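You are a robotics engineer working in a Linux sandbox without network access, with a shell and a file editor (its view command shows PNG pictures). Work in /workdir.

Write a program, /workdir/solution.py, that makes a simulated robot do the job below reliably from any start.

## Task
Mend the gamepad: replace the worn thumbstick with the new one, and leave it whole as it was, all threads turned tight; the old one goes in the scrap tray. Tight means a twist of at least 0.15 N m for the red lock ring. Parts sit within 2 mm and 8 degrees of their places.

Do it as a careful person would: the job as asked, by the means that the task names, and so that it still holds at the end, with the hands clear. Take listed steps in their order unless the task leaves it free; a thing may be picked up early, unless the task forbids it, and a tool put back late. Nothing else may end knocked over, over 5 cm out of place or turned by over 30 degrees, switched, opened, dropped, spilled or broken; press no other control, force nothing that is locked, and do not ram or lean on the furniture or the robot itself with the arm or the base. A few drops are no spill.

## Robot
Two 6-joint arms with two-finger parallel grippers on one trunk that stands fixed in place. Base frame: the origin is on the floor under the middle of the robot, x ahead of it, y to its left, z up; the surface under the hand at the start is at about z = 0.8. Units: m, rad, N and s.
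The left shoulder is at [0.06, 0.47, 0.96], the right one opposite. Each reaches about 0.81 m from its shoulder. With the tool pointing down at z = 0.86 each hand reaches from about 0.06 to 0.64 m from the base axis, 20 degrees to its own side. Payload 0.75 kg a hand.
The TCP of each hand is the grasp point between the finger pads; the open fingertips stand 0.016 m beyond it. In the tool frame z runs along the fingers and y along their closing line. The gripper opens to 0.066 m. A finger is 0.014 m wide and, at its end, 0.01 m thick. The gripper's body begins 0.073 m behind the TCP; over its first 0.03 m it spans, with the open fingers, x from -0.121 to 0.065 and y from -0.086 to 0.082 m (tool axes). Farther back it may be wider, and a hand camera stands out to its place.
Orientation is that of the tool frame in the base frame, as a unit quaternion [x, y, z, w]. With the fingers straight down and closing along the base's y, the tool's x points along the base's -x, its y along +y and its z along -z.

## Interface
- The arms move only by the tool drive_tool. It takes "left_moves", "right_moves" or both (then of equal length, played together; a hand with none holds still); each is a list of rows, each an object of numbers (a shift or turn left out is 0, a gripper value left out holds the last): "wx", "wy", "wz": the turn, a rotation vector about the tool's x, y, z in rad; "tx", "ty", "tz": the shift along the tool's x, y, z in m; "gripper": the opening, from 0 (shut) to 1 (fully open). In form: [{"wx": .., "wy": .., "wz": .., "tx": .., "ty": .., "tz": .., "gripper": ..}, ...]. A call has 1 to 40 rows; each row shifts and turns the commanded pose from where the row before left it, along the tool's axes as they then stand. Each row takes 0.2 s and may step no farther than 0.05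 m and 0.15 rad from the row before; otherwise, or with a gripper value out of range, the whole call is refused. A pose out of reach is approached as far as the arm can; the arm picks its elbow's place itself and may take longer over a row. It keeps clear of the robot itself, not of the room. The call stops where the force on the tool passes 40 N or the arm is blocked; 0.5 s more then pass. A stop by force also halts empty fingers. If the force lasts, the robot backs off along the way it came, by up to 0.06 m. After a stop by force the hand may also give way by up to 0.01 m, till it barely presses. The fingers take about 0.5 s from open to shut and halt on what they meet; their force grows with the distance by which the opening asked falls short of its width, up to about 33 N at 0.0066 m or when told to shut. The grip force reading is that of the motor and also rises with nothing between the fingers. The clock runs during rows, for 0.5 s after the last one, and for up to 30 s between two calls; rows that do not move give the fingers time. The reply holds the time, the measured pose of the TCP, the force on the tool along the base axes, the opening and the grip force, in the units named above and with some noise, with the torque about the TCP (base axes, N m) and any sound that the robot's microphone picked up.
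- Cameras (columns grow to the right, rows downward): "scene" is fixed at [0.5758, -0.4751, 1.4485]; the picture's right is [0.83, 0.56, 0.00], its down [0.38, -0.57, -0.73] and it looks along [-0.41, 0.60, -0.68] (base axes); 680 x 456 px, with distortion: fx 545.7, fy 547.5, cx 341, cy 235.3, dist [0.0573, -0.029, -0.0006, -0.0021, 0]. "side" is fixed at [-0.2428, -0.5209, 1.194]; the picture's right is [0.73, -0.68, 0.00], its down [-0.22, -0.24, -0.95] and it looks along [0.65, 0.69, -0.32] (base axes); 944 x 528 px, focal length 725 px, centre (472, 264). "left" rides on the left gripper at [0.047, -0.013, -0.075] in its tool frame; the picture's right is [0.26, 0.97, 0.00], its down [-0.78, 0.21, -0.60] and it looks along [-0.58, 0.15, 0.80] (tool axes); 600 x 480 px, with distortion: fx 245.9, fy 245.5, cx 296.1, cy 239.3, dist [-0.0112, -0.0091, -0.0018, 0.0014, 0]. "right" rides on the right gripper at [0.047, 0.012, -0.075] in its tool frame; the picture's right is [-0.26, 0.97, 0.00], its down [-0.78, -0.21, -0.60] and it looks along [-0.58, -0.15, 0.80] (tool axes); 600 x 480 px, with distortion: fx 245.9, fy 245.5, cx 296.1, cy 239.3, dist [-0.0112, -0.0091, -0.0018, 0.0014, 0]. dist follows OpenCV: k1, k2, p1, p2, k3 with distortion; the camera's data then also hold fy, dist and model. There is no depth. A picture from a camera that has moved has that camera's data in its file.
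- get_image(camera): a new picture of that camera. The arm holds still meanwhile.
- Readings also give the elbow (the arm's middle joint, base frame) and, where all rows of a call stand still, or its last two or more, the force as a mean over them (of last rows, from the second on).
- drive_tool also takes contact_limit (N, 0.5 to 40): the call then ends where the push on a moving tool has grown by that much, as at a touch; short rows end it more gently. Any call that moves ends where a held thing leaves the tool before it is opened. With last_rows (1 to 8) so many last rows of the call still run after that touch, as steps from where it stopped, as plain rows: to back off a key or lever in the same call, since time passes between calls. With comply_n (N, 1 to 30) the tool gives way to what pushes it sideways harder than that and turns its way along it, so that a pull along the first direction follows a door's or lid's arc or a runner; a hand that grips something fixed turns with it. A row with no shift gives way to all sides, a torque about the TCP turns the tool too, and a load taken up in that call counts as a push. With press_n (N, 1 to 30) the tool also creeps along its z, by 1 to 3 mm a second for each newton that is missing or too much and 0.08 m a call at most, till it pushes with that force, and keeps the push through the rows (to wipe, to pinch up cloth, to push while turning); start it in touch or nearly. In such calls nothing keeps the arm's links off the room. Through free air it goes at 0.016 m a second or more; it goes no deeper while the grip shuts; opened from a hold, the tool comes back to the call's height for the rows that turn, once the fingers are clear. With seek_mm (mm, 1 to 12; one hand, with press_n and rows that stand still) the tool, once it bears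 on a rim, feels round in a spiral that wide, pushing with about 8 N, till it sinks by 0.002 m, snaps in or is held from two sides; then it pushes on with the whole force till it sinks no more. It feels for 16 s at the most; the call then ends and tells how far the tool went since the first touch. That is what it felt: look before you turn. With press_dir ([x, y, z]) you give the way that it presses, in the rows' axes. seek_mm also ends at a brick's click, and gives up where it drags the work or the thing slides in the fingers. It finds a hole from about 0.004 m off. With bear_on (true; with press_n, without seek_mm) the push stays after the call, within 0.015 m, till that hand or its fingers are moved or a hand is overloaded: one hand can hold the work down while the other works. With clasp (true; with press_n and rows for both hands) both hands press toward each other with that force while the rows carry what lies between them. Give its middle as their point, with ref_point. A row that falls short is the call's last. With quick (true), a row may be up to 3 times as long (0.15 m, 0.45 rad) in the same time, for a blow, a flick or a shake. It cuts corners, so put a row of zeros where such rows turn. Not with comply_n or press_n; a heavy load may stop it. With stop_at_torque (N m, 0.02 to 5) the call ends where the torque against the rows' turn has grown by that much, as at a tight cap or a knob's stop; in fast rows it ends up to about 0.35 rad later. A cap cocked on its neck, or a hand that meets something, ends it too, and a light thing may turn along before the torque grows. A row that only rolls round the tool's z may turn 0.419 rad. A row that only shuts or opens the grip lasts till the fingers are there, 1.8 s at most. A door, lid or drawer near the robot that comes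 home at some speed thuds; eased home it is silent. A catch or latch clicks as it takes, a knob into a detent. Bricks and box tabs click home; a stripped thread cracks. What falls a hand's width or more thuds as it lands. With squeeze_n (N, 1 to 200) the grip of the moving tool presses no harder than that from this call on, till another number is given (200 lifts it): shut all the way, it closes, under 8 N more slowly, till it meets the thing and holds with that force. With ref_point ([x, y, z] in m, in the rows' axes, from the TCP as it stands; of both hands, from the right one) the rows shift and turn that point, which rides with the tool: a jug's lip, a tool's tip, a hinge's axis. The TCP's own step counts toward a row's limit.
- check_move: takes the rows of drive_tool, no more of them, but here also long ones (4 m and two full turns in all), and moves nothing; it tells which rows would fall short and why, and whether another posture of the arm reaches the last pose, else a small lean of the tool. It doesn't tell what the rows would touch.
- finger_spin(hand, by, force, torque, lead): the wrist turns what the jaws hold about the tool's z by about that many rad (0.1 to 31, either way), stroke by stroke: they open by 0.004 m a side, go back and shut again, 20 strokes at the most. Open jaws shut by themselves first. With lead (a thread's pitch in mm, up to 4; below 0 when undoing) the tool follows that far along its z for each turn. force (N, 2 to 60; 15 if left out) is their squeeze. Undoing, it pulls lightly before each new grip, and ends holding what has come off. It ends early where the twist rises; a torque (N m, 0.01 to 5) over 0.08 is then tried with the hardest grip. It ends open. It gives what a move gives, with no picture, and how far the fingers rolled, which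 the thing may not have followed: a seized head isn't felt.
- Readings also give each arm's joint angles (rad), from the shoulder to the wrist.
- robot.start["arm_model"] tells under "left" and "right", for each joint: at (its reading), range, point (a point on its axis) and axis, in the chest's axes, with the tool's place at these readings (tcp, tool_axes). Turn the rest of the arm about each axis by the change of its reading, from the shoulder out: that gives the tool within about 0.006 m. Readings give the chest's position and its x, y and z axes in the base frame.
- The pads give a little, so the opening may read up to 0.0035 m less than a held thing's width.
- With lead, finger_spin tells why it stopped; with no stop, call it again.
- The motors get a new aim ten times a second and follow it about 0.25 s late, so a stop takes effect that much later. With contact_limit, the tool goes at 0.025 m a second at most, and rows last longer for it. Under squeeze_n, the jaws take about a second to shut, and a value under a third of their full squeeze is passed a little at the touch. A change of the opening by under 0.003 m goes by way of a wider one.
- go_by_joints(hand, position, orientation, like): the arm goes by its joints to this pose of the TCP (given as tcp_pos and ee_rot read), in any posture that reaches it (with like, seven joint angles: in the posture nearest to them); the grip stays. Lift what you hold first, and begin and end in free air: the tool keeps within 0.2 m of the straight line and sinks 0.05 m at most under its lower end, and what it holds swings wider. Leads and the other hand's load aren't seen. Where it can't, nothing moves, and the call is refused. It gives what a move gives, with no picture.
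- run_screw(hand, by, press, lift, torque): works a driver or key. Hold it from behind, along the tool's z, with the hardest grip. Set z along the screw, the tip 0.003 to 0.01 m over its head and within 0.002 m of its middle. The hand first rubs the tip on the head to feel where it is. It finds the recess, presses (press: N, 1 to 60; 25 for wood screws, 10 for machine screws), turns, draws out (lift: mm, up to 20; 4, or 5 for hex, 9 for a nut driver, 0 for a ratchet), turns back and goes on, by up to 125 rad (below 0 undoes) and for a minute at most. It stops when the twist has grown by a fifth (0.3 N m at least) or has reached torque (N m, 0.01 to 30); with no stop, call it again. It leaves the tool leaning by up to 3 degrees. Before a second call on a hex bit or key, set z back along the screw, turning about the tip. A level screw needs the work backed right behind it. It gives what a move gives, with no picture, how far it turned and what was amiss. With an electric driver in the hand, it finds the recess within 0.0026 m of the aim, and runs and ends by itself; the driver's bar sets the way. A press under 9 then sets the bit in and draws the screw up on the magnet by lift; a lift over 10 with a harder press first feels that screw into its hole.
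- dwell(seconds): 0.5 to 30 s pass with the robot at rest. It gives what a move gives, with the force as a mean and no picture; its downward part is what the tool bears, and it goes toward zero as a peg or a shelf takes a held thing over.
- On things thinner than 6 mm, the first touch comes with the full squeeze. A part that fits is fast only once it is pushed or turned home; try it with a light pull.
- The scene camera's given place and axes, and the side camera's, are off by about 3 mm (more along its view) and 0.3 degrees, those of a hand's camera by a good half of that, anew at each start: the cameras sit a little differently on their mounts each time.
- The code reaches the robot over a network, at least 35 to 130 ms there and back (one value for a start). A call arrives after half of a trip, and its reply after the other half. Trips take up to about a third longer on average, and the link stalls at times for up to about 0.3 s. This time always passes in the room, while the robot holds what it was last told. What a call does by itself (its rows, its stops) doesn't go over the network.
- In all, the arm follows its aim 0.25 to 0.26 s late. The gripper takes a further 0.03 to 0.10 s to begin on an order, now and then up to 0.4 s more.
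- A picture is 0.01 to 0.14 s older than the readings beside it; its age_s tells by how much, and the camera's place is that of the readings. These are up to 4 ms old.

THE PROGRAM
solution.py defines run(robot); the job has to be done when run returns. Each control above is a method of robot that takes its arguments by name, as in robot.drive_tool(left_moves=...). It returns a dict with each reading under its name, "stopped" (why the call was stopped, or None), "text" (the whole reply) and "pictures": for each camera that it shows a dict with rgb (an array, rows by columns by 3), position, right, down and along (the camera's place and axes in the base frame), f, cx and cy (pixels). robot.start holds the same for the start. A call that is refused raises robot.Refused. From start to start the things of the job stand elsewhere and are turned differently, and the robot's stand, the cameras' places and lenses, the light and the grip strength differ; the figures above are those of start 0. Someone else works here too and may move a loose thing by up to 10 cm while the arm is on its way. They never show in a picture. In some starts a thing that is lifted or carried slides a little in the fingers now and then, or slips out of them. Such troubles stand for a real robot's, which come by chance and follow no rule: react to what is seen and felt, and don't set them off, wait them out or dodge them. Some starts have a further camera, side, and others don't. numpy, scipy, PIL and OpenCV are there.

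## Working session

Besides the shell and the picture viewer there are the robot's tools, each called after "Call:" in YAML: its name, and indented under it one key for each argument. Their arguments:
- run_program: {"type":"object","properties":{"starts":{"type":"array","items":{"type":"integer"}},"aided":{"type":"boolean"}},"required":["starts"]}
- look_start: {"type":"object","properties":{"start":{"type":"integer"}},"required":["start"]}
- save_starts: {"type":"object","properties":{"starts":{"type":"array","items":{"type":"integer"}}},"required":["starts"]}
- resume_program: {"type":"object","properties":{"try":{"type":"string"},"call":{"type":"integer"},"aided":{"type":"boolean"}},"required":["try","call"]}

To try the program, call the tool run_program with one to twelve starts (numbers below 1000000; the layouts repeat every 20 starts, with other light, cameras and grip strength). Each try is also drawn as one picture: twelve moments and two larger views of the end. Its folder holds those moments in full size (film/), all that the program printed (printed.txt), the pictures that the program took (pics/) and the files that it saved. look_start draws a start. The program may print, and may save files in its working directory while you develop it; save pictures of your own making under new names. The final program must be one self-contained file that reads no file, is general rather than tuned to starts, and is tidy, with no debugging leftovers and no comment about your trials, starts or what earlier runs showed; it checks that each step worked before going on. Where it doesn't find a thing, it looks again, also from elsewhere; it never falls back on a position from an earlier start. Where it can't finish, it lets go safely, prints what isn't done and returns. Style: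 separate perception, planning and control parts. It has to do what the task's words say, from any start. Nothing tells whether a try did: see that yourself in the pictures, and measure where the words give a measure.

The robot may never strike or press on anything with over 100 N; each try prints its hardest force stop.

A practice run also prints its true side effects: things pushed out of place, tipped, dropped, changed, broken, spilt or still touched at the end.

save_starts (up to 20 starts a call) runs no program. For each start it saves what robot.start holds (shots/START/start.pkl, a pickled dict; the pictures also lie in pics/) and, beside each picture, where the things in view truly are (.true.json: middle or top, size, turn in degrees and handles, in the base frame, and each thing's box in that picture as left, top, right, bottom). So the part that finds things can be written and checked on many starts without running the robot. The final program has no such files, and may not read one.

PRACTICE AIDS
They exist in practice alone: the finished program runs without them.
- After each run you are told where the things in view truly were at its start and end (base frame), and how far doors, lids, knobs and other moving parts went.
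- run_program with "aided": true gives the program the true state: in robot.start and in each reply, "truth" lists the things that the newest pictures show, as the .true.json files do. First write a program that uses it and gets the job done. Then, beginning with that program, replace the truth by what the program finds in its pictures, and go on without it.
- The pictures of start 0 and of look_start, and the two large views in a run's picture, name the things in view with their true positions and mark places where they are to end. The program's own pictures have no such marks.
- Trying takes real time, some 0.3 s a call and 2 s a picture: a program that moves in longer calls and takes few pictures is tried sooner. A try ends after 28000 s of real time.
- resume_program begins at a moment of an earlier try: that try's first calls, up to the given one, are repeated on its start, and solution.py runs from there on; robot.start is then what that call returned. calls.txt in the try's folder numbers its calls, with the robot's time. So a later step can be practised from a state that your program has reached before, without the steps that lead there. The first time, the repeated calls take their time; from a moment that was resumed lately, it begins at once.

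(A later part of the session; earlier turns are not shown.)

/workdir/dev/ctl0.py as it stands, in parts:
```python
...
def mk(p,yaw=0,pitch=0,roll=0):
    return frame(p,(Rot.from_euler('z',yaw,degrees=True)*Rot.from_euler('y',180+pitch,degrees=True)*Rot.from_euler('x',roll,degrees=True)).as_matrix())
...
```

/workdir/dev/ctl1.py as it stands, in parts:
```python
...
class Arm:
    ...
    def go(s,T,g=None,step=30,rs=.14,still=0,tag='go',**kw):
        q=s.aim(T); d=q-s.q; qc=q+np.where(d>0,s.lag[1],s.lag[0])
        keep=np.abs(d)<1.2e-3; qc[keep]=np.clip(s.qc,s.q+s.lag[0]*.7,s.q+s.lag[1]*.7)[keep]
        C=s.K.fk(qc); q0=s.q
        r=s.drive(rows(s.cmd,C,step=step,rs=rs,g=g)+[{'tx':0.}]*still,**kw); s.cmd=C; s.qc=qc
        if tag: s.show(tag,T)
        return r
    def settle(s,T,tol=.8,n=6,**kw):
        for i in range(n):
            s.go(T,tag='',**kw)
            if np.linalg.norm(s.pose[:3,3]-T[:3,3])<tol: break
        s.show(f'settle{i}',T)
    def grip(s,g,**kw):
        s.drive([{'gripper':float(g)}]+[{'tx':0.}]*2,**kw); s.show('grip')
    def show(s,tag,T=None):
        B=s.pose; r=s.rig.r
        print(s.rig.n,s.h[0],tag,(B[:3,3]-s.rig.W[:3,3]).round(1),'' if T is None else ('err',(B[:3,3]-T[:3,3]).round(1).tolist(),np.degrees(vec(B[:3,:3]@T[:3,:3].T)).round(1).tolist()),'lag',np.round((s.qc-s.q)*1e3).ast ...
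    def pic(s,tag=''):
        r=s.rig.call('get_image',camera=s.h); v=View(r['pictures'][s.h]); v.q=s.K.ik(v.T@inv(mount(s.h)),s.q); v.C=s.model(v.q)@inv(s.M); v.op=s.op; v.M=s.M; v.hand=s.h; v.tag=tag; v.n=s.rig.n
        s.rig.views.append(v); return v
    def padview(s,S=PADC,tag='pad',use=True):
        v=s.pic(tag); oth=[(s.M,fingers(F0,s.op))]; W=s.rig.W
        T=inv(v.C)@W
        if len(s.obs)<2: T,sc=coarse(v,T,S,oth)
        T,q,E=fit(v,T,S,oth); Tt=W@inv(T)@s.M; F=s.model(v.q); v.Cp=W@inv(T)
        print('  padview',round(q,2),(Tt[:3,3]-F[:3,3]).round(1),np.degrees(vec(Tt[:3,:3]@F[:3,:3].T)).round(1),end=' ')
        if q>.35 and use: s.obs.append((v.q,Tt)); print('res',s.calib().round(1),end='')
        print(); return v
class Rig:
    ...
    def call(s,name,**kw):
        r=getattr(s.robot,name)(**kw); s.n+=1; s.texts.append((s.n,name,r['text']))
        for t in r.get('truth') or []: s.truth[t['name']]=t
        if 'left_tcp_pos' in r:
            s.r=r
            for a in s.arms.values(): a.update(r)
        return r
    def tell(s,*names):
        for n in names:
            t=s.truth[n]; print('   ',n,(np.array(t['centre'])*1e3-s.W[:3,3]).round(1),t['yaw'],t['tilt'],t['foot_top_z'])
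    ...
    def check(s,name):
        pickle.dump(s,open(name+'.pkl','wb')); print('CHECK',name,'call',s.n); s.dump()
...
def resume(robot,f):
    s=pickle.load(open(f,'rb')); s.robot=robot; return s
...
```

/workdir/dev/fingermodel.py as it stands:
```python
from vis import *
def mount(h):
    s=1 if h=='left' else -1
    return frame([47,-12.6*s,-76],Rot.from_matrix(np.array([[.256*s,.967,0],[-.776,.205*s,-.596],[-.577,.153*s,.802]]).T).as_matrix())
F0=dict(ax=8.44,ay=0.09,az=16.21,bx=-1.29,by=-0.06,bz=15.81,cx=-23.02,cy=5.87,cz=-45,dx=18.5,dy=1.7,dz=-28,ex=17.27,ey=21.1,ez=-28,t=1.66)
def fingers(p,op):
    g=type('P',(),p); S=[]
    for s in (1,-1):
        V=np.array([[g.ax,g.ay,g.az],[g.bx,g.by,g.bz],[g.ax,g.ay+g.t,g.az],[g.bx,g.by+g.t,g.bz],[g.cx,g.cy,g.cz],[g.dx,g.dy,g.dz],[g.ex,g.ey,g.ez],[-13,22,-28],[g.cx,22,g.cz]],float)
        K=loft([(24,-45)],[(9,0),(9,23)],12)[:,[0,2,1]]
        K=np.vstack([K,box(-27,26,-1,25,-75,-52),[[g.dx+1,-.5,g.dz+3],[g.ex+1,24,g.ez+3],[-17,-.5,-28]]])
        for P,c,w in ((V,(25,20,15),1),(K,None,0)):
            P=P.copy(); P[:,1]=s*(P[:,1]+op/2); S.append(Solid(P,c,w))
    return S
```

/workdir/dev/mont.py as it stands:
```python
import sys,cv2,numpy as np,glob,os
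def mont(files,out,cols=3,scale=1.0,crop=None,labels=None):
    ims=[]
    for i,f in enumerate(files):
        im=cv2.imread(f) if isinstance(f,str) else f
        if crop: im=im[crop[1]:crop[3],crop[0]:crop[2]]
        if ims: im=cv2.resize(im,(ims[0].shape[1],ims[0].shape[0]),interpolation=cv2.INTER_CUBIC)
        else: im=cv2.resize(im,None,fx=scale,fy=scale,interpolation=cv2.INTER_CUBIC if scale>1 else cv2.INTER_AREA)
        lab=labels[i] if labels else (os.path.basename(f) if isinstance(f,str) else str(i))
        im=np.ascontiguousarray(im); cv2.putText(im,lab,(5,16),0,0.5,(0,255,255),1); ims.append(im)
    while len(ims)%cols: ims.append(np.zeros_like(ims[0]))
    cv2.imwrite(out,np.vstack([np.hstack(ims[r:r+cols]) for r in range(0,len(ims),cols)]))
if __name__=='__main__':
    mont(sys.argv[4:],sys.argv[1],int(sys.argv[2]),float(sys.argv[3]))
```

Call:
run_program:
  starts: [0]
  aided: true

```text
start 0: the program ran to its end; ended at 39 s after 33 calls; force stops 0; side effects: pad cover is still touched; picture: runs/006_start0/film.png
truly, at the start (base frame, m): new thumbstick middle [0.384, 0.216, 0.82], turned 3.0 degrees; red lock ring middle [0.363, 0.121, 0.835], turned -90.0 degrees; black oval cover middle [0.363, 0.095, 0.837], turned -90.0 degrees; worn thumbstick middle [0.363, 0.121, 0.836], turned -90.0 degrees; pad scrap top [0.332, -0.153, 0.804], turned -90.0 degrees; spare part block middle [0.325, -0.057, 0.806], turned -90.0 degrees; scrap tray middle [0.332, -0.153, 0.811], turned -90.0 degrees; white gamepad middle [0.367, 0.095, 0.826], turned -90.0 degrees; repair card middle [0.444, -0.117, 0.85], turned -97.0 degrees; white trackball middle [0.47, 0.285, 0.818], turned -114.0 degrees; blue parts tray middle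 [0.47, 0.285, 0.808], turned -114.0 degrees; kitchen scale tare button middle [0.564, 0.335, 0.819], slid to -0.0 (shut 0.0, open 0.002); grey resin ball cup middle [0.67, 0.22, 0.806], turned -90.0 degrees; steel parts dish middle [0.6, -0.13, 0.821], turned -90.0 degrees; kitchen scale middle [0.65, 0.39, 0.809], turned -90.0 degrees; cell tester key middle [0.688, 0.092, 0.818], slid to -0.0 (shut 0.0, open 0.002)
truly, at the end (base frame, m): new thumbstick middle [0.384, 0.216, 0.82], turned 3.0 degrees; red lock ring middle [0.362, 0.122, 0.835], turned -90.0 degrees; black oval cover middle [0.363, 0.095, 0.881], turned -90.0 degrees; worn thumbstick middle [0.362, 0.122, 0.836], turned -90.0 degrees; pad scrap top [0.332, -0.153, 0.804], turned -90.0 degrees; white gamepad middle [0.366, 0.096, 0.826], turned -90.0 degrees; spare part block middle [0.325, -0.057, 0.806], turned -90.0 degrees; repair card middle [0.444, -0.117, 0.85], turned -97.0 degrees; white trackball middle [0.47, 0.285, 0.818], turned -114.0 degrees; blue parts tray middle [0.47, 0.285, 0.808], turned -114.0 degrees; scrap tray middle [0.332, -0.153, 0.811], turned -90.0 degrees; kitchen scale tare button middle [0.564, 0.335, 0.819], slid to -0.0 (shut 0.0, open 0.002); cell tester key middle [0.688, 0.092, 0.818], slid to -0.0 (shut 0.0, open 0.002); steel parts dish middle [0.6, -0.13, 0.821], turned -90.0 degrees; white battery cell middle [0.679, 0.0, 0.807], turned -90.0 degrees; grey resin ball cup middle [0.67, 0.22, 0.806], turned -90.0 degrees
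truly, parts that move: kitchen scale tare button slides from 0 (shut) to 2 (open) mm: -0 at the start, -0 to -0 on the way, -0 at the end; cell tester key slides from 0 (shut) to 2 (open) mm: -0 at the start, -0 to -0 on the way, -0 at the end
   0.1  0. ] res [0.1 0.1 0.3 0.2 0.3 0.2]
CHECK cal call 9
10 l settle0 [ 0.1 -3.7 65.3] ('err', [0.1, -0.1, 0.3], [0.2, 0.0, -0.2]) lag [ 2  3  0  1 -9  3] F [-4.9  6.8  0.2] [ 0.11  0.11 -0.03] op 66.3 0.0  
  padview 0.96 [ 0.2 -0.1  0.1] [-0.   0.1 -0. ] res [0.1 0.1 0.3 0.1 0.4 0.2]
14 l settle2 [-0.3 -3.7 50.2] ('err', [-0.3, -0.1, 0.7], [0.2, 0.0, 0.1]) lag [  1   3  10   6 -10  -8] F [-0.7  1.   1.4] [-0.01  0.    0.02] op 66.3 0.1  
  padview 0.95 [ 0.2 -0.2 -0.1] [-0.   0.1  0. ] 
16 l grip [-0.7 -3.  48.2]  lag [ 2  3  4  6 -3 -4] F [ 1.1 -0.6  3.6] [ 0.17 -0.02 -0.01] op 51.2 19.0  
CHECK gripped call 18
19 l up2 [-0.3 -2.5 50.4] ('err', [0.4, 0.5, 0.2], [0.3, 0.1, 0.1]) lag [  2 -20   0   6  -6  -5] F [ 4.9 -5.5 -3.4] [0.09 0.21 0.  ] op 51.2 18.3  {'heard': 'pop'}
20 l up4 [-0.8 -2.2 50.7] ('err', [-0.1, 0.8, -1.5], [0.3, 0.2, 0.1]) lag [  2 -22   8   6  -5  -5] F [ 6.5 -7.4 -2.9] [ 0.02 -0.06 -0.04] op 51.2 18.3  
21 l up6 [-1.4 -2.  52.3] ('err', [-0.7, 1.0, -1.9], [0.3, 0.2, 0.1]) lag [  1 -21   4   4  -1  -6] F [ 5.8 -6.2 -4.5] [-0.1  -0.19 -0.04] op 51.2 18.7  
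    black oval cover [-1.  1. 41.] -90.0 0 [0.835, 0.847]
    white gamepad [ 3.  1. 26.] -90.0 0 [0.805, 0.847]
23 l up9 [-0.3 -2.9 57. ] ('err', [0.4, 0.1, -0.2], [0.0, 0.1, 0.0]) lag [  3 -20  -1   3  -3  -2] F [ 2.9 -4.4 -2.9] [ 0.    0.1  -0.02] op 51.2 18.1  
24 l up12 [-0.3 -2.1 58.9] ('err', [0.4, 0.9, -1.3], [0.4, 0.1, 0.2]) lag [  4 -22   2   2  -5  -2] F [ 2.6 -2.8 -3.8] [-0.18 -0.03  0.06] op 51.2 18.4  
    black oval cover [ 0.  1. 48.] -90.0 0 [0.842, 0.854]
    white gamepad [ 3.  1. 26.] -90.0 0 [0.805, 0.847]
26 l up16 [-1.  -1.9 61.5] ('err', [-0.3, 1.1, -2.7], [0.5, 0.2, -0.1]) lag [  1 -25  -2   9  -6  -4] F [ 1.6 -1.9 -5. ] [-0.07 -0.18 -0.01] op 51.2 18.5  
27 l up22 [-0.8 -2.5 68.4] ('err', [-0.0, 0.5, -1.8], [0.4, 0.2, -0.1]) lag [  1 -24   0   7  -6  -2] F [ 2.  -2.3 -5.2] [-0.09 -0.17 -0.02] op 51.2 18.9  
    black oval cover [-1.  1. 57.] -90.0 0 [0.851, 0.863]
    white gamepad [ 3.  1. 26.] -90.0 0 [0.805, 0.847]
29 l up30 [-0.6 -2.7 75.9] ('err', [0.2, 0.3, -2.3], [0.4, 0.2, -0.1]) lag [  1 -26   1   8  -5  -2] F [ 0.5 -0.5 -4.6] [-0.14 -0.16 -0.01] op 51.2 19.0  
30 l up45 [-0.6 -3.1 92.1] ('err', [0.2, -0.1, -1.1], [0.5, 0.3, 0.1]) lag [  1 -26   6   7 -12  -6] F [ 1.7 -0.7 -4.9] [-0.13 -0.13  0.01] op 51.2 18.5  
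    black oval cover [ 0.  0. 81.] -90.0 0 [0.875, 0.887]
    white gamepad [ 3.  1. 26.] -90.0 0 [0.805, 0.847]
CHECK lifted call 33
```

```bash
cd /workdir; head -20 runs/006_start0/printed.txt | cut -c1-200; ls runs/006_start0/pics | grep png; python dev/mont.py pics/a.png 3 1.0 $(ls runs/006_start0/pics/*.png | tail -9)
```

```text
1 r go [-104.  -394.1  223.2] ('err', [-1.0, 0.9, 3.2], [1.0, -0.5, 0.1]) lag [ 0 -4  5 -3  1  1] F [4.4 3.4 2.3] [-0.18  0.12 -0.04] op 66.1 0.1  
2 l go [ -1.4   0.3 130.3] ('err', [-1.4, 0.3, 0.3], [0.1, 0.3, 0.1]) lag [ 3  6 -4  2 -9 -5] F [-5.6  6.7 -0.7] [ 0.18  0.02 -0.01] op 66.3 0.1  
  padview 0.98 [ 2.5 -2.9 -1.9] [ 2.7 -3.8 -2.7] res [0. 0. 0. 0. 0. 0.]
4 l go [ -0.7  20.5 109.3] ('err', [-0.7, 0.5, -0.7], [0.2, -0.2, -0.1]) lag [ -4 -16   2  10  -1  -5] F [ 7.2 -8.6 -0.9] [ 0.17  0.07 -0.04] op 66.3 0.0  
  padview 0.95 [-0.6 -1.  -0.2] [-0.1  0.1 -0. ] res [0.  0.  0.1 0.1 0.2 0.1]
6 l go [-12.2   1.8  88.7] ('err', [-2.2, 1.8, -1.3], [0.5, 0.4, -0.1]) lag [-3  6  1  7 -9 -5] F [-3.   3.9  1.2] [ 0.14  0.04 -0.06] op 66.3 0.0  
  padview 0.92 [-0.  -0.4  0. ] [ 0.   0.1 -0.1] res [0.1 0.1 0.1 0.2 0.2 0.2]
8 l go [ 0.9 -0.1 76.4] ('err', [0.9, -0.1, 1.4], [-0.2, -0.2, -0.0]) lag [ 4  8 -4  0 -1  3] F [-4.7  6.2  0.4] [-0.17 -0.01  0.02] op 66.3 0.1  
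  padview 0.92 [0.  0.2 0.4] [-0.   0.1  0. ] res [0.1 0.1 0.3 0.2 0.3 0.2]
CHECK cal call 9
10 l settle0 [ 0.1 -3.7 65.3] ('err', [0.1, -0.1, 0.3], [0.2, 0.0, -0.2]) lag [ 2  3  0  1 -9  3] F [-4.9  6.8  0.2] [ 0.11  0.11 -0.03] op 66.3 0.0  
  padview 0.96 [ 0.2 -0.1  0.1] [-0.   0.1 -0. ] res [0.1 0.1 0.3 0.1 0.4 0.2]
14 l settle2 [-0.3 -3.7 50.2] ('err', [-0.3, -0.1, 0.7], [0.2, 0.0, 0.1]) lag [  1   3  10   6 -10  -8] F [-0.7  1.   1.4] [-0.01  0.    0.02] op 66.3 0.1  
  padview 0.95 [ 0.2 -0.2 -0.1] [-0.   0.1  0. ] 
16 l grip [-0.7 -3.  48.2]  lag [ 2  3  4  6 -3 -4] F [ 1.1 -0.6  3.6] [ 0.17 -0.02 -0.01] op 51.2 19.0  
CHECK gripped call 18
19 l up2 [-0.3 -2.5 50.4] ('err', [0.4, 0.5, 0.2], [0.3, 0.1, 0.1]) lag [  2 -20   0   6  -6  -5] F [ 4.9 -5.5 -3.4] [0.09 0.21 0.  ] op 51.2 18.3  {'heard': 'pop'}
20 l up4 [-0.8 -2.2 50.7] ('err', [-0.1, 0.8, -1.5], [0.3, 0.2, 0.1]) lag [  2 -22   8   6  -5  -5] F [ 6.5 -7.4 -2.9] [ 0.02 -0.06 -0.04] op 51.2 18.3  
21 l up6 [-1.4 -2.  52.3] ('err', [-0.7, 1.0, -1.9], [0.3, 0.2, 0.1]) lag [  1 -21   4   4  -1  -6] F [ 5.8 -6.2 -4.5] [-0.1  -0.19 -0.04] op 51.2 18.7  
    black oval cover [-1.  1. 41.] -90.0 0 [0.835, 0.847]
000_left.png
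000_right.png
000_scene.png
000_side.png
003_left.png
006_left.png
008_left.png
011_left.png
013_left.png
017_left.png
020_left.png
021_scene.png
026_left.png
029_left.png
033_left.png
037_left.png
038_scene.png
039_side.png
```

View /workdir/pics/a.png

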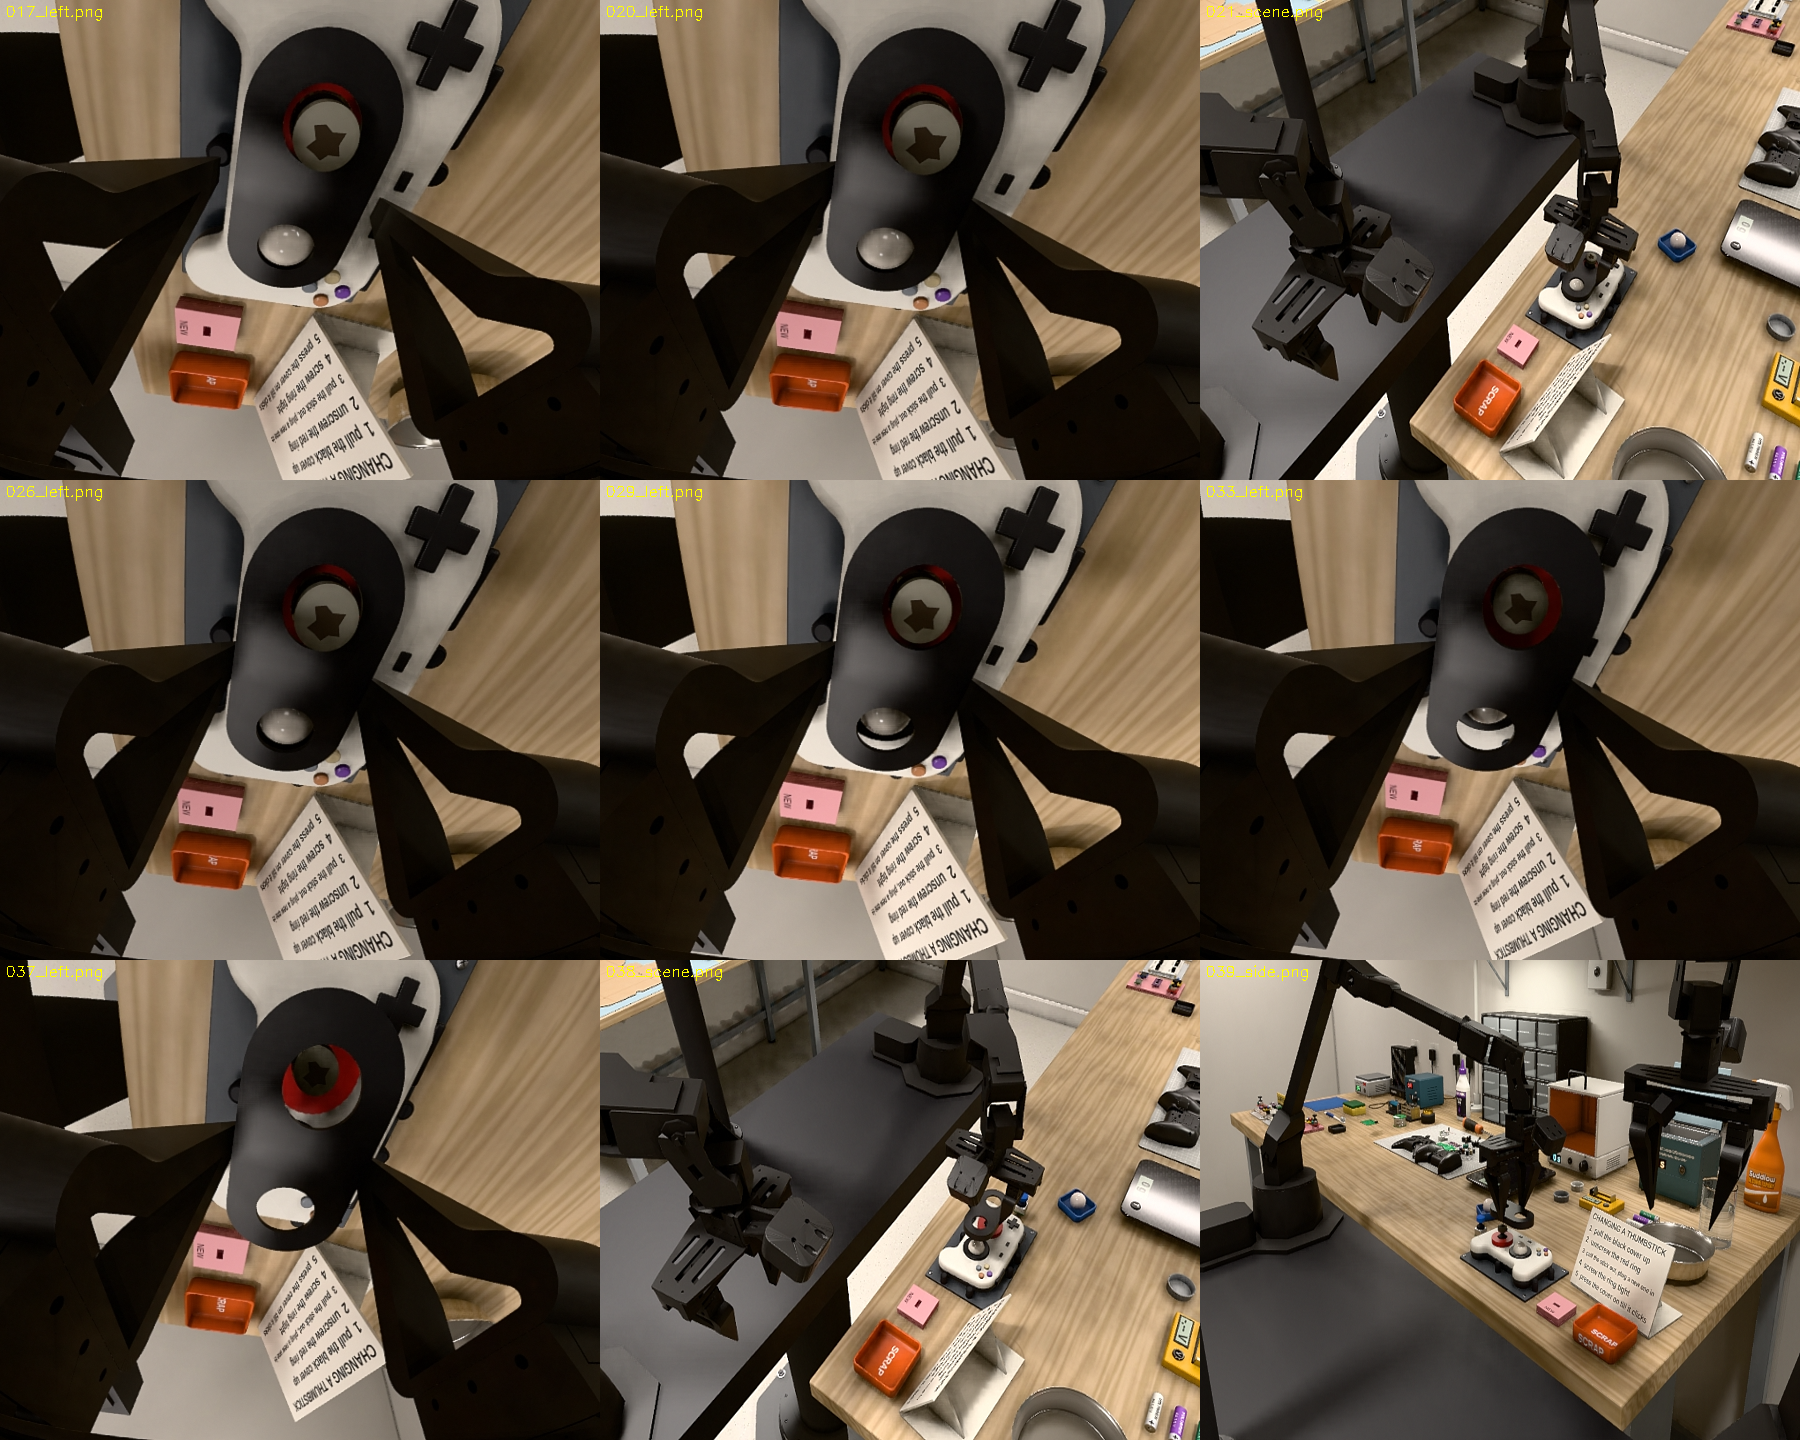

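```bash
cd /workdir; cat > solution.py <<'E'
import sys; sys.path.insert(0,'/workdir/dev')
from ctl1 import *
def run(robot):
    R=resume(robot,'/workdir/runs/006_start0/lifted.pkl'); L=R.arms['left']; Rt=R.arms['right']; o=R.W[:3,3]
    L.go(mk(o+[125,50,90],-90)); L.go(mk(o+[125,50,28],-90),step=15); L.pic('cover above table')
    r=L.go(mk(o+[125,50,12],-90),step=2,contact_limit=4); print(r['text']); R.tell('black oval cover')
    L.pic('cover down'); R.tell('black oval cover')
    L.grip(1); L.go(mk(o+[125,50,70],-90),step=10); L.pic('cover lying'); R.tell('black oval cover')
    for p,yaw,pi in [((0,0,100),-90,0),((0,26,75),-90,0),((0,26,75),-150,0),((0,26,75),-30,0),((0,26,75),30,0),((20,26,75),0,0)]:
        L.go(mk(o+p,yaw,pi)); L.padview(PADN,'open')
    R.call('get_image',camera='scene')
    L.settle(mk(o+[0,26,65],-90)); L.padview(PADN,'open')
    R.check('overring')
    L.settle(mk(o+[0,26,49],-90),step=8); L.padview(PADN,'open',use=False)
    R.check('atring')
    for i in range(4):
        r=R.call('finger_spin',hand='left',by=-3.2,force=20,lead=-2); L.show('spin'); print(r['text'].split('right_elbow')[1]); L.pic('spun'); R.tell('red lock ring','white gamepad')
        if L.op<46: break
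    R.check('spun')
E
```

```text
(no output)
```

Call:
resume_program:
  try: "006_start0"
  call: 33
  aided: true

```text
start 0: the program ran to its end; ended at 196 s after 39 calls; force stops 0; side effects: none; picture: runs/007_start0/film.png
truly, at the start (base frame, m): new thumbstick middle [0.384, 0.216, 0.82], turned 3.0 degrees; red lock ring middle [0.363, 0.121, 0.835], turned -90.0 degrees; black oval cover middle [0.363, 0.095, 0.837], turned -90.0 degrees; worn thumbstick middle [0.363, 0.121, 0.836], turned -90.0 degrees; pad scrap top [0.332, -0.153, 0.804], turned -90.0 degrees; spare part block middle [0.325, -0.057, 0.806], turned -90.0 degrees; scrap tray middle [0.332, -0.153, 0.811], turned -90.0 degrees; white gamepad middle [0.367, 0.095, 0.826], turned -90.0 degrees; repair card middle [0.444, -0.117, 0.85], turned -97.0 degrees; white trackball middle [0.47, 0.285, 0.818], turned -114.0 degrees; blue parts tray middle [0.47, 0.285, 0.808], turned -114.0 degrees; kitchen scale tare button middle [0.564, 0.335, 0.819], slid to -0.0 (shut 0.0, open 0.002); grey resin ball cup middle [0.67, 0.22, 0.806], turned -90.0 degrees; steel parts dish middle [0.6, -0.13, 0.821], turned -90.0 degrees; kitchen scale middle [0.65, 0.39, 0.809], turned -90.0 degrees; cell tester key middle [0.688, 0.092, 0.818], slid to -0.0 (shut 0.0, open 0.002)
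truly, at the end (base frame, m): new thumbstick middle [0.384, 0.216, 0.82], turned 3.0 degrees; red lock ring middle [0.362, 0.122, 0.835], turned -88.0 degrees; black oval cover middle [0.486, 0.149, 0.806], turned -90.0 degrees; worn thumbstick middle [0.362, 0.121, 0.836], turned -85.0 degrees; pad scrap top [0.332, -0.153, 0.804], turned -90.0 degrees; white gamepad middle [0.367, 0.096, 0.826], turned -88.0 degrees; spare part block middle [0.325, -0.057, 0.806], turned -90.0 degrees; white trackball middle [0.47, 0.285, 0.818], turned -114.0 degrees; blue parts tray middle [0.47, 0.285, 0.808], turned -114.0 degrees; repair card middle [0.444, -0.117, 0.85], turned -97.0 degrees; scrap tray middle [0.332, -0.153, 0.811], turned -90.0 degrees; kitchen scale tare button middle [0.564, 0.335, 0.819], slid to -0.0 (shut 0.0, open 0.002); cell tester key middle [0.688, 0.092, 0.818], slid to -0.0 (shut 0.0, open 0.002); grey resin ball cup middle [0.67, 0.22, 0.806], turned -90.0 degrees; white battery cell middle [0.679, 0.0, 0.807], turned -90.0 degrees; steel parts dish middle [0.6, -0.13, 0.821], turned -90.0 degrees
truly, parts that move: kitchen scale tare button slides from 0 (shut) to 2 (open) mm: -0 at the start, -0 to -0 on the way, -0 at the end; cell tester key slides from 0 (shut) to 2 (open) mm: -0 at the start, -0 to -0 on the way, -0 at the end; sprung contact slides from 0 (shut) to 5 (open) mm: -0 at the start, -0 to -0 on the way, -0 at the end
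] F [ 7.2 -8.4 -1.7] [ 0.14  0.05 -0.05] op 66.1 0.1  
  padview 0.89 [-0.5 -0.   0.2] [-0.1 -0.1  0.1] res [0.4 0.2 0.2 0.2 0.7 0.5]
46 l go [-2.2 26.1 90.1] ('err', [-2.2, 0.1, 15.1], [0.2, 0.1, 0.0]) lag [ -5  27  25   0 -48  -8] F [-4.   3.2  0.9] [ 0.01 -0.06 -0.01] op 66.1 0.2  
  padview 0.9 [-0.1 -0.1  0.1] [ 0.1  0.  -0. ] res [0.4 0.2 0.2 0.4 0.7 0.5]
48 l go [-1.3 26.2 89.1] ('err', [-1.3, 0.2, 14.1], [0.3, 0.4, 0.4]) lag [ -1  21  31   4 -54  -4] F [ 1.6 -1.4  2.4] [ 0.12  0.07 -0.06] op 66.1 0.1  
  padview 0.96 [-0.4 -0.  -0.2] [-0.1 -0.2 -0. ] res [0.4 0.1 0.2 0.4 0.7 0.5]
50 l go [-1.6 26.9 89. ] ('err', [-1.6, 0.9, 14.0], [0.3, 0.4, 0.1]) lag [ -1  24  26  -3 -49   0] F [-1.5  2.2  1.3] [ 0.12  0.07 -0.02] op 66.1 0.0  
  padview 0.95 [ 0.   0.1 -0.1] [ 0.  -0.1 -0. ] res [0.4 0.1 0.2 0.4 0.7 0.5]
52 l go [20.1 24.7 92.5] ('err', [0.1, -1.3, 17.5], [-0.2, -0.3, 0.2]) lag [ -4  28  19   0 -44 -10] F [-7.2  5.7 -1.4] [-0.13 -0.15  0.05] op 66.1 0.1  
  padview 0.96 [-0.5  0.   0.2] [ 0.1 -0.3  0.1] res [0.4 0.1 0.2 0.4 0.8 0.5]
60 l settle5 [-0.9 25.9 80. ] ('err', [-0.9, -0.1, 15.0], [0.3, 0.2, 0.2]) lag [ -3  24  30   0 -52 -11] F [-2.1  2.5  0. ] [-0.08 -0.13  0.03] op 66.1 0.1  
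  padview 0.88 [-0.3 -0.1  0. ] [-0.1 -0.1  0.1] res [0.4 0.1 0.2 0.4 0.8 0.5]
CHECK overring call 61
67 l settle5 [-0.4 25.6 65.9] ('err', [-0.4, -0.4, 16.9], [0.3, 0.3, 0.0]) lag [ -1  27  32   4 -58  -3] F [1.8 0.  2.1] [ 0.15  0.06 -0.05] op 66.1 0.1  
  padview 0.91 [-0.1  0.  -0.1] [-0.  -0.2  0.1] 
CHECK atring call 68
69 l spin [ 4.  23.2 68.9]  lag [   -2    21    53    11   -66 -1023] F [0.2 0.1 0.1] [-0.19 -0.06  0.02] op 66.1 0.1  {'fingers rolled': -3.194, 'strokes': 4}
: [0.0279, -0.4951, 1.2637]
chest position: [-0.0001, -0.0001, 0.9601]
chest axes: [[1.0, 0.0, 0.0], [0.0, 1.0, 0.0], [0.0, 0.0, 1.0]]
fingers rolled: -3.194
strokes: 4
    red lock ring [-2. 27. 35.] -88.0 0 [0.831, 0.84]
    white gamepad [ 3.  1. 26.] -88.0 0 [0.805, 0.847]
71 l spin [ 5.2 24.  71.5]  lag [    2    13    76     5   -90 -2971] F [-1.  -0.6  0.6] [ 0.14  0.06 -0.02] op 0.0 0.0 the grip shut on nothing {'fingers rolled': -3.037, 'strokes': 6}
: [0.0279, -0.4951, 1.2637]
chest position: [-0.0001, -0.0001, 0.9601]
chest axes: [[1.0, 0.0, 0.0], [0.0, 1.0, 0.0], [0.0, 0.0, 1.0]]
fingers rolled: -3.037
strokes: 6
stopped: the grip shut on nothing
    red lock ring [-1. 27. 35.] -88.0 0 [0.831, 0.84]
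    white gamepad [ 4.  1. 26.] -88.0 0 [0.805, 0.847]
CHECK spun call 72
```

```bash
cd /workdir; head -22 runs/007_start0/printed.txt | cut -c1-220; cat runs/007_start0/calls.txt | cut -c1-150 | tail -42; grep -A28 '## 37' runs/007_start0/texts.txt | cut -c1-200; ls runs/007_start0/pics | grep png;  python dev/mont.py pics/a.png 3 1.0 $(ls runs/007_start0/pics/*.png | tail -15| head -12)
```

```text
34 l go [124.9  52.6  91.4] ('err', [-0.1, 2.6, 1.4], [0.1, 0.2, 0.6]) lag [  3  10  -7   5  -6 -10] F [-9.2  6.1 -1.1] [-0.02 -0.14  0.03] op 51.3 19.2  
35 l go [124.3  49.8  29.6] ('err', [-0.7, -0.2, 1.6], [-0.2, 0.2, 0.1]) lag [ 4  8  6  0 -7 -3] F [ 0.7 -0.4  2.6] [ 0.17  0.08 -0.03] op 51.3 19.0  
37 l go [122.9  50.2  21.5] ('err', [-2.1, 0.2, 9.5], [0.2, 0.3, -0.3]) lag [  0  21  10  -1 -29   0] F [-2.2  0.7 -0.4] [-0.09 -0.13 -0.02] op 51.3 18.7 stopped in row 6 (left hand): the force on the tool changed by as 
t: 43.8
left_tcp_pos: [0.4862, 0.1495, 0.825]
left_ee_rot: [0.688, 0.725, -0.039, 0.002]
left_ft_force: [-2.2, 0.7, -0.4]
left_torque: [-0.09, -0.13, -0.02]
left_opening: 0.0513
left_finger_force: 18.7
left_joint angles: [0.616, 0.784, 0.0, 1.147, 0.082, 1.22, -0.932]
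left_elbow: [0.2668, 0.3227, 1.1322]
right_tcp_pos: [0.258, -0.3001, 1.0234]
right_ee_rot: [-0.001, 1.0, 0.011, 0.003]
right_ft_force: [1.4, 1.5, 0.1]
right_torque: [-0.03, -0.02, 0.01]
right_opening: 0.0661
right_finger_force: 0.1
right_joint angles: [0.698, -0.326, 0.0, 2.032, 0.014, 1.419, 0.695]
right_elbow: [0.0279, -0.4951, 1.2637]
left joints allow a turn about the tool's z of: [2.094, -3.84]
chest position: [-0.0001, -0.0001, 0.9601]
31 38.0 s get_image
32 38.2 s get_image
33 38.3 s get_image
34 40.0 s drive_tool
35 41.7 s drive_tool
36 41.8 s get_image
37 43.8 s drive_tool
38 43.9 s get_image
39 45.4 s drive_tool
40 47.6 s drive_tool
41 47.7 s get_image
42 49.4 s drive_tool
43 49.5 s get_image
44 50.9 s drive_tool
45 51.0 s get_image
46 53.7 s drive_tool
47 53.8 s get_image
48 58.0 s drive_tool
49 58.1 s get_image
50 60.8 s drive_tool
51 60.9 s get_image
52 62.8 s drive_tool
53 63.0 s get_image
54 63.5 s get_image
55 66.5 s drive_tool
56 67.3 s drive_tool
57 68.2 s drive_tool
58 69.0 s drive_tool
59 69.9 s drive_tool
60 70.7 s drive_tool
61 70.9 s get_image
62 72.6 s drive_tool
63 73.4 s drive_tool
64 74.2 s drive_tool
65 75.1 s drive_tool
66 75.9 s drive_tool
67 76.7 s drive_tool
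68 76.9 s get_image
69 124.0 s finger_spin
70 124.1 s get_image
71 195.9 s finger_spin
72 196.0 s get_image
## 37 drive_tool
t: 43.8
left_tcp_pos: [0.4862, 0.1495, 0.825]
left_ee_rot: [0.688, 0.725, -0.039, 0.002]
left_ft_force: [-2.2, 0.7, -0.4]
left_torque: [-0.09, -0.13, -0.02]
left_opening: 0.0513
left_finger_force: 18.7
left_joint angles: [0.616, 0.784, 0.0, 1.147, 0.082, 1.22, -0.932]
left_elbow: [0.2668, 0.3227, 1.1322]
right_tcp_pos: [0.258, -0.3001, 1.0234]
right_ee_rot: [-0.001, 1.0, 0.011, 0.003]
right_ft_force: [1.4, 1.5, 0.1]
right_torque: [-0.03, -0.02, 0.01]
right_opening: 0.0661
right_finger_force: 0.1
right_joint angles: [0.698, -0.326, 0.0, 2.032, 0.014, 1.419, 0.695]
right_elbow: [0.0279, -0.4951, 1.2637]
left joints allow a turn about the tool's z of: [2.094, -3.84]
chest position: [-0.0001, -0.0001, 0.9601]
chest axes: [[1.0, 0.0, 0.0], [0.0, 1.0, 0.0], [0.0, 0.0, 1.0]]
stopped in row 6 (left hand): the force on the tool changed by as much as was asked; the commanded pose now lies on the row's line, as far along as the tool got

## 38 get_image
taken

## 39 drive_tool
t: 45.4
left_tcp_pos: [0.4846, 0.1498, 0.8254]
040_side.png
043_left.png
046_left.png
049_left.png
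052_left.png
054_left.png
056_left.png
059_left.png
061_left.png
063_left.png
064_scene.png
072_left.png
080_left.png
083_left.png
086_left.png
```

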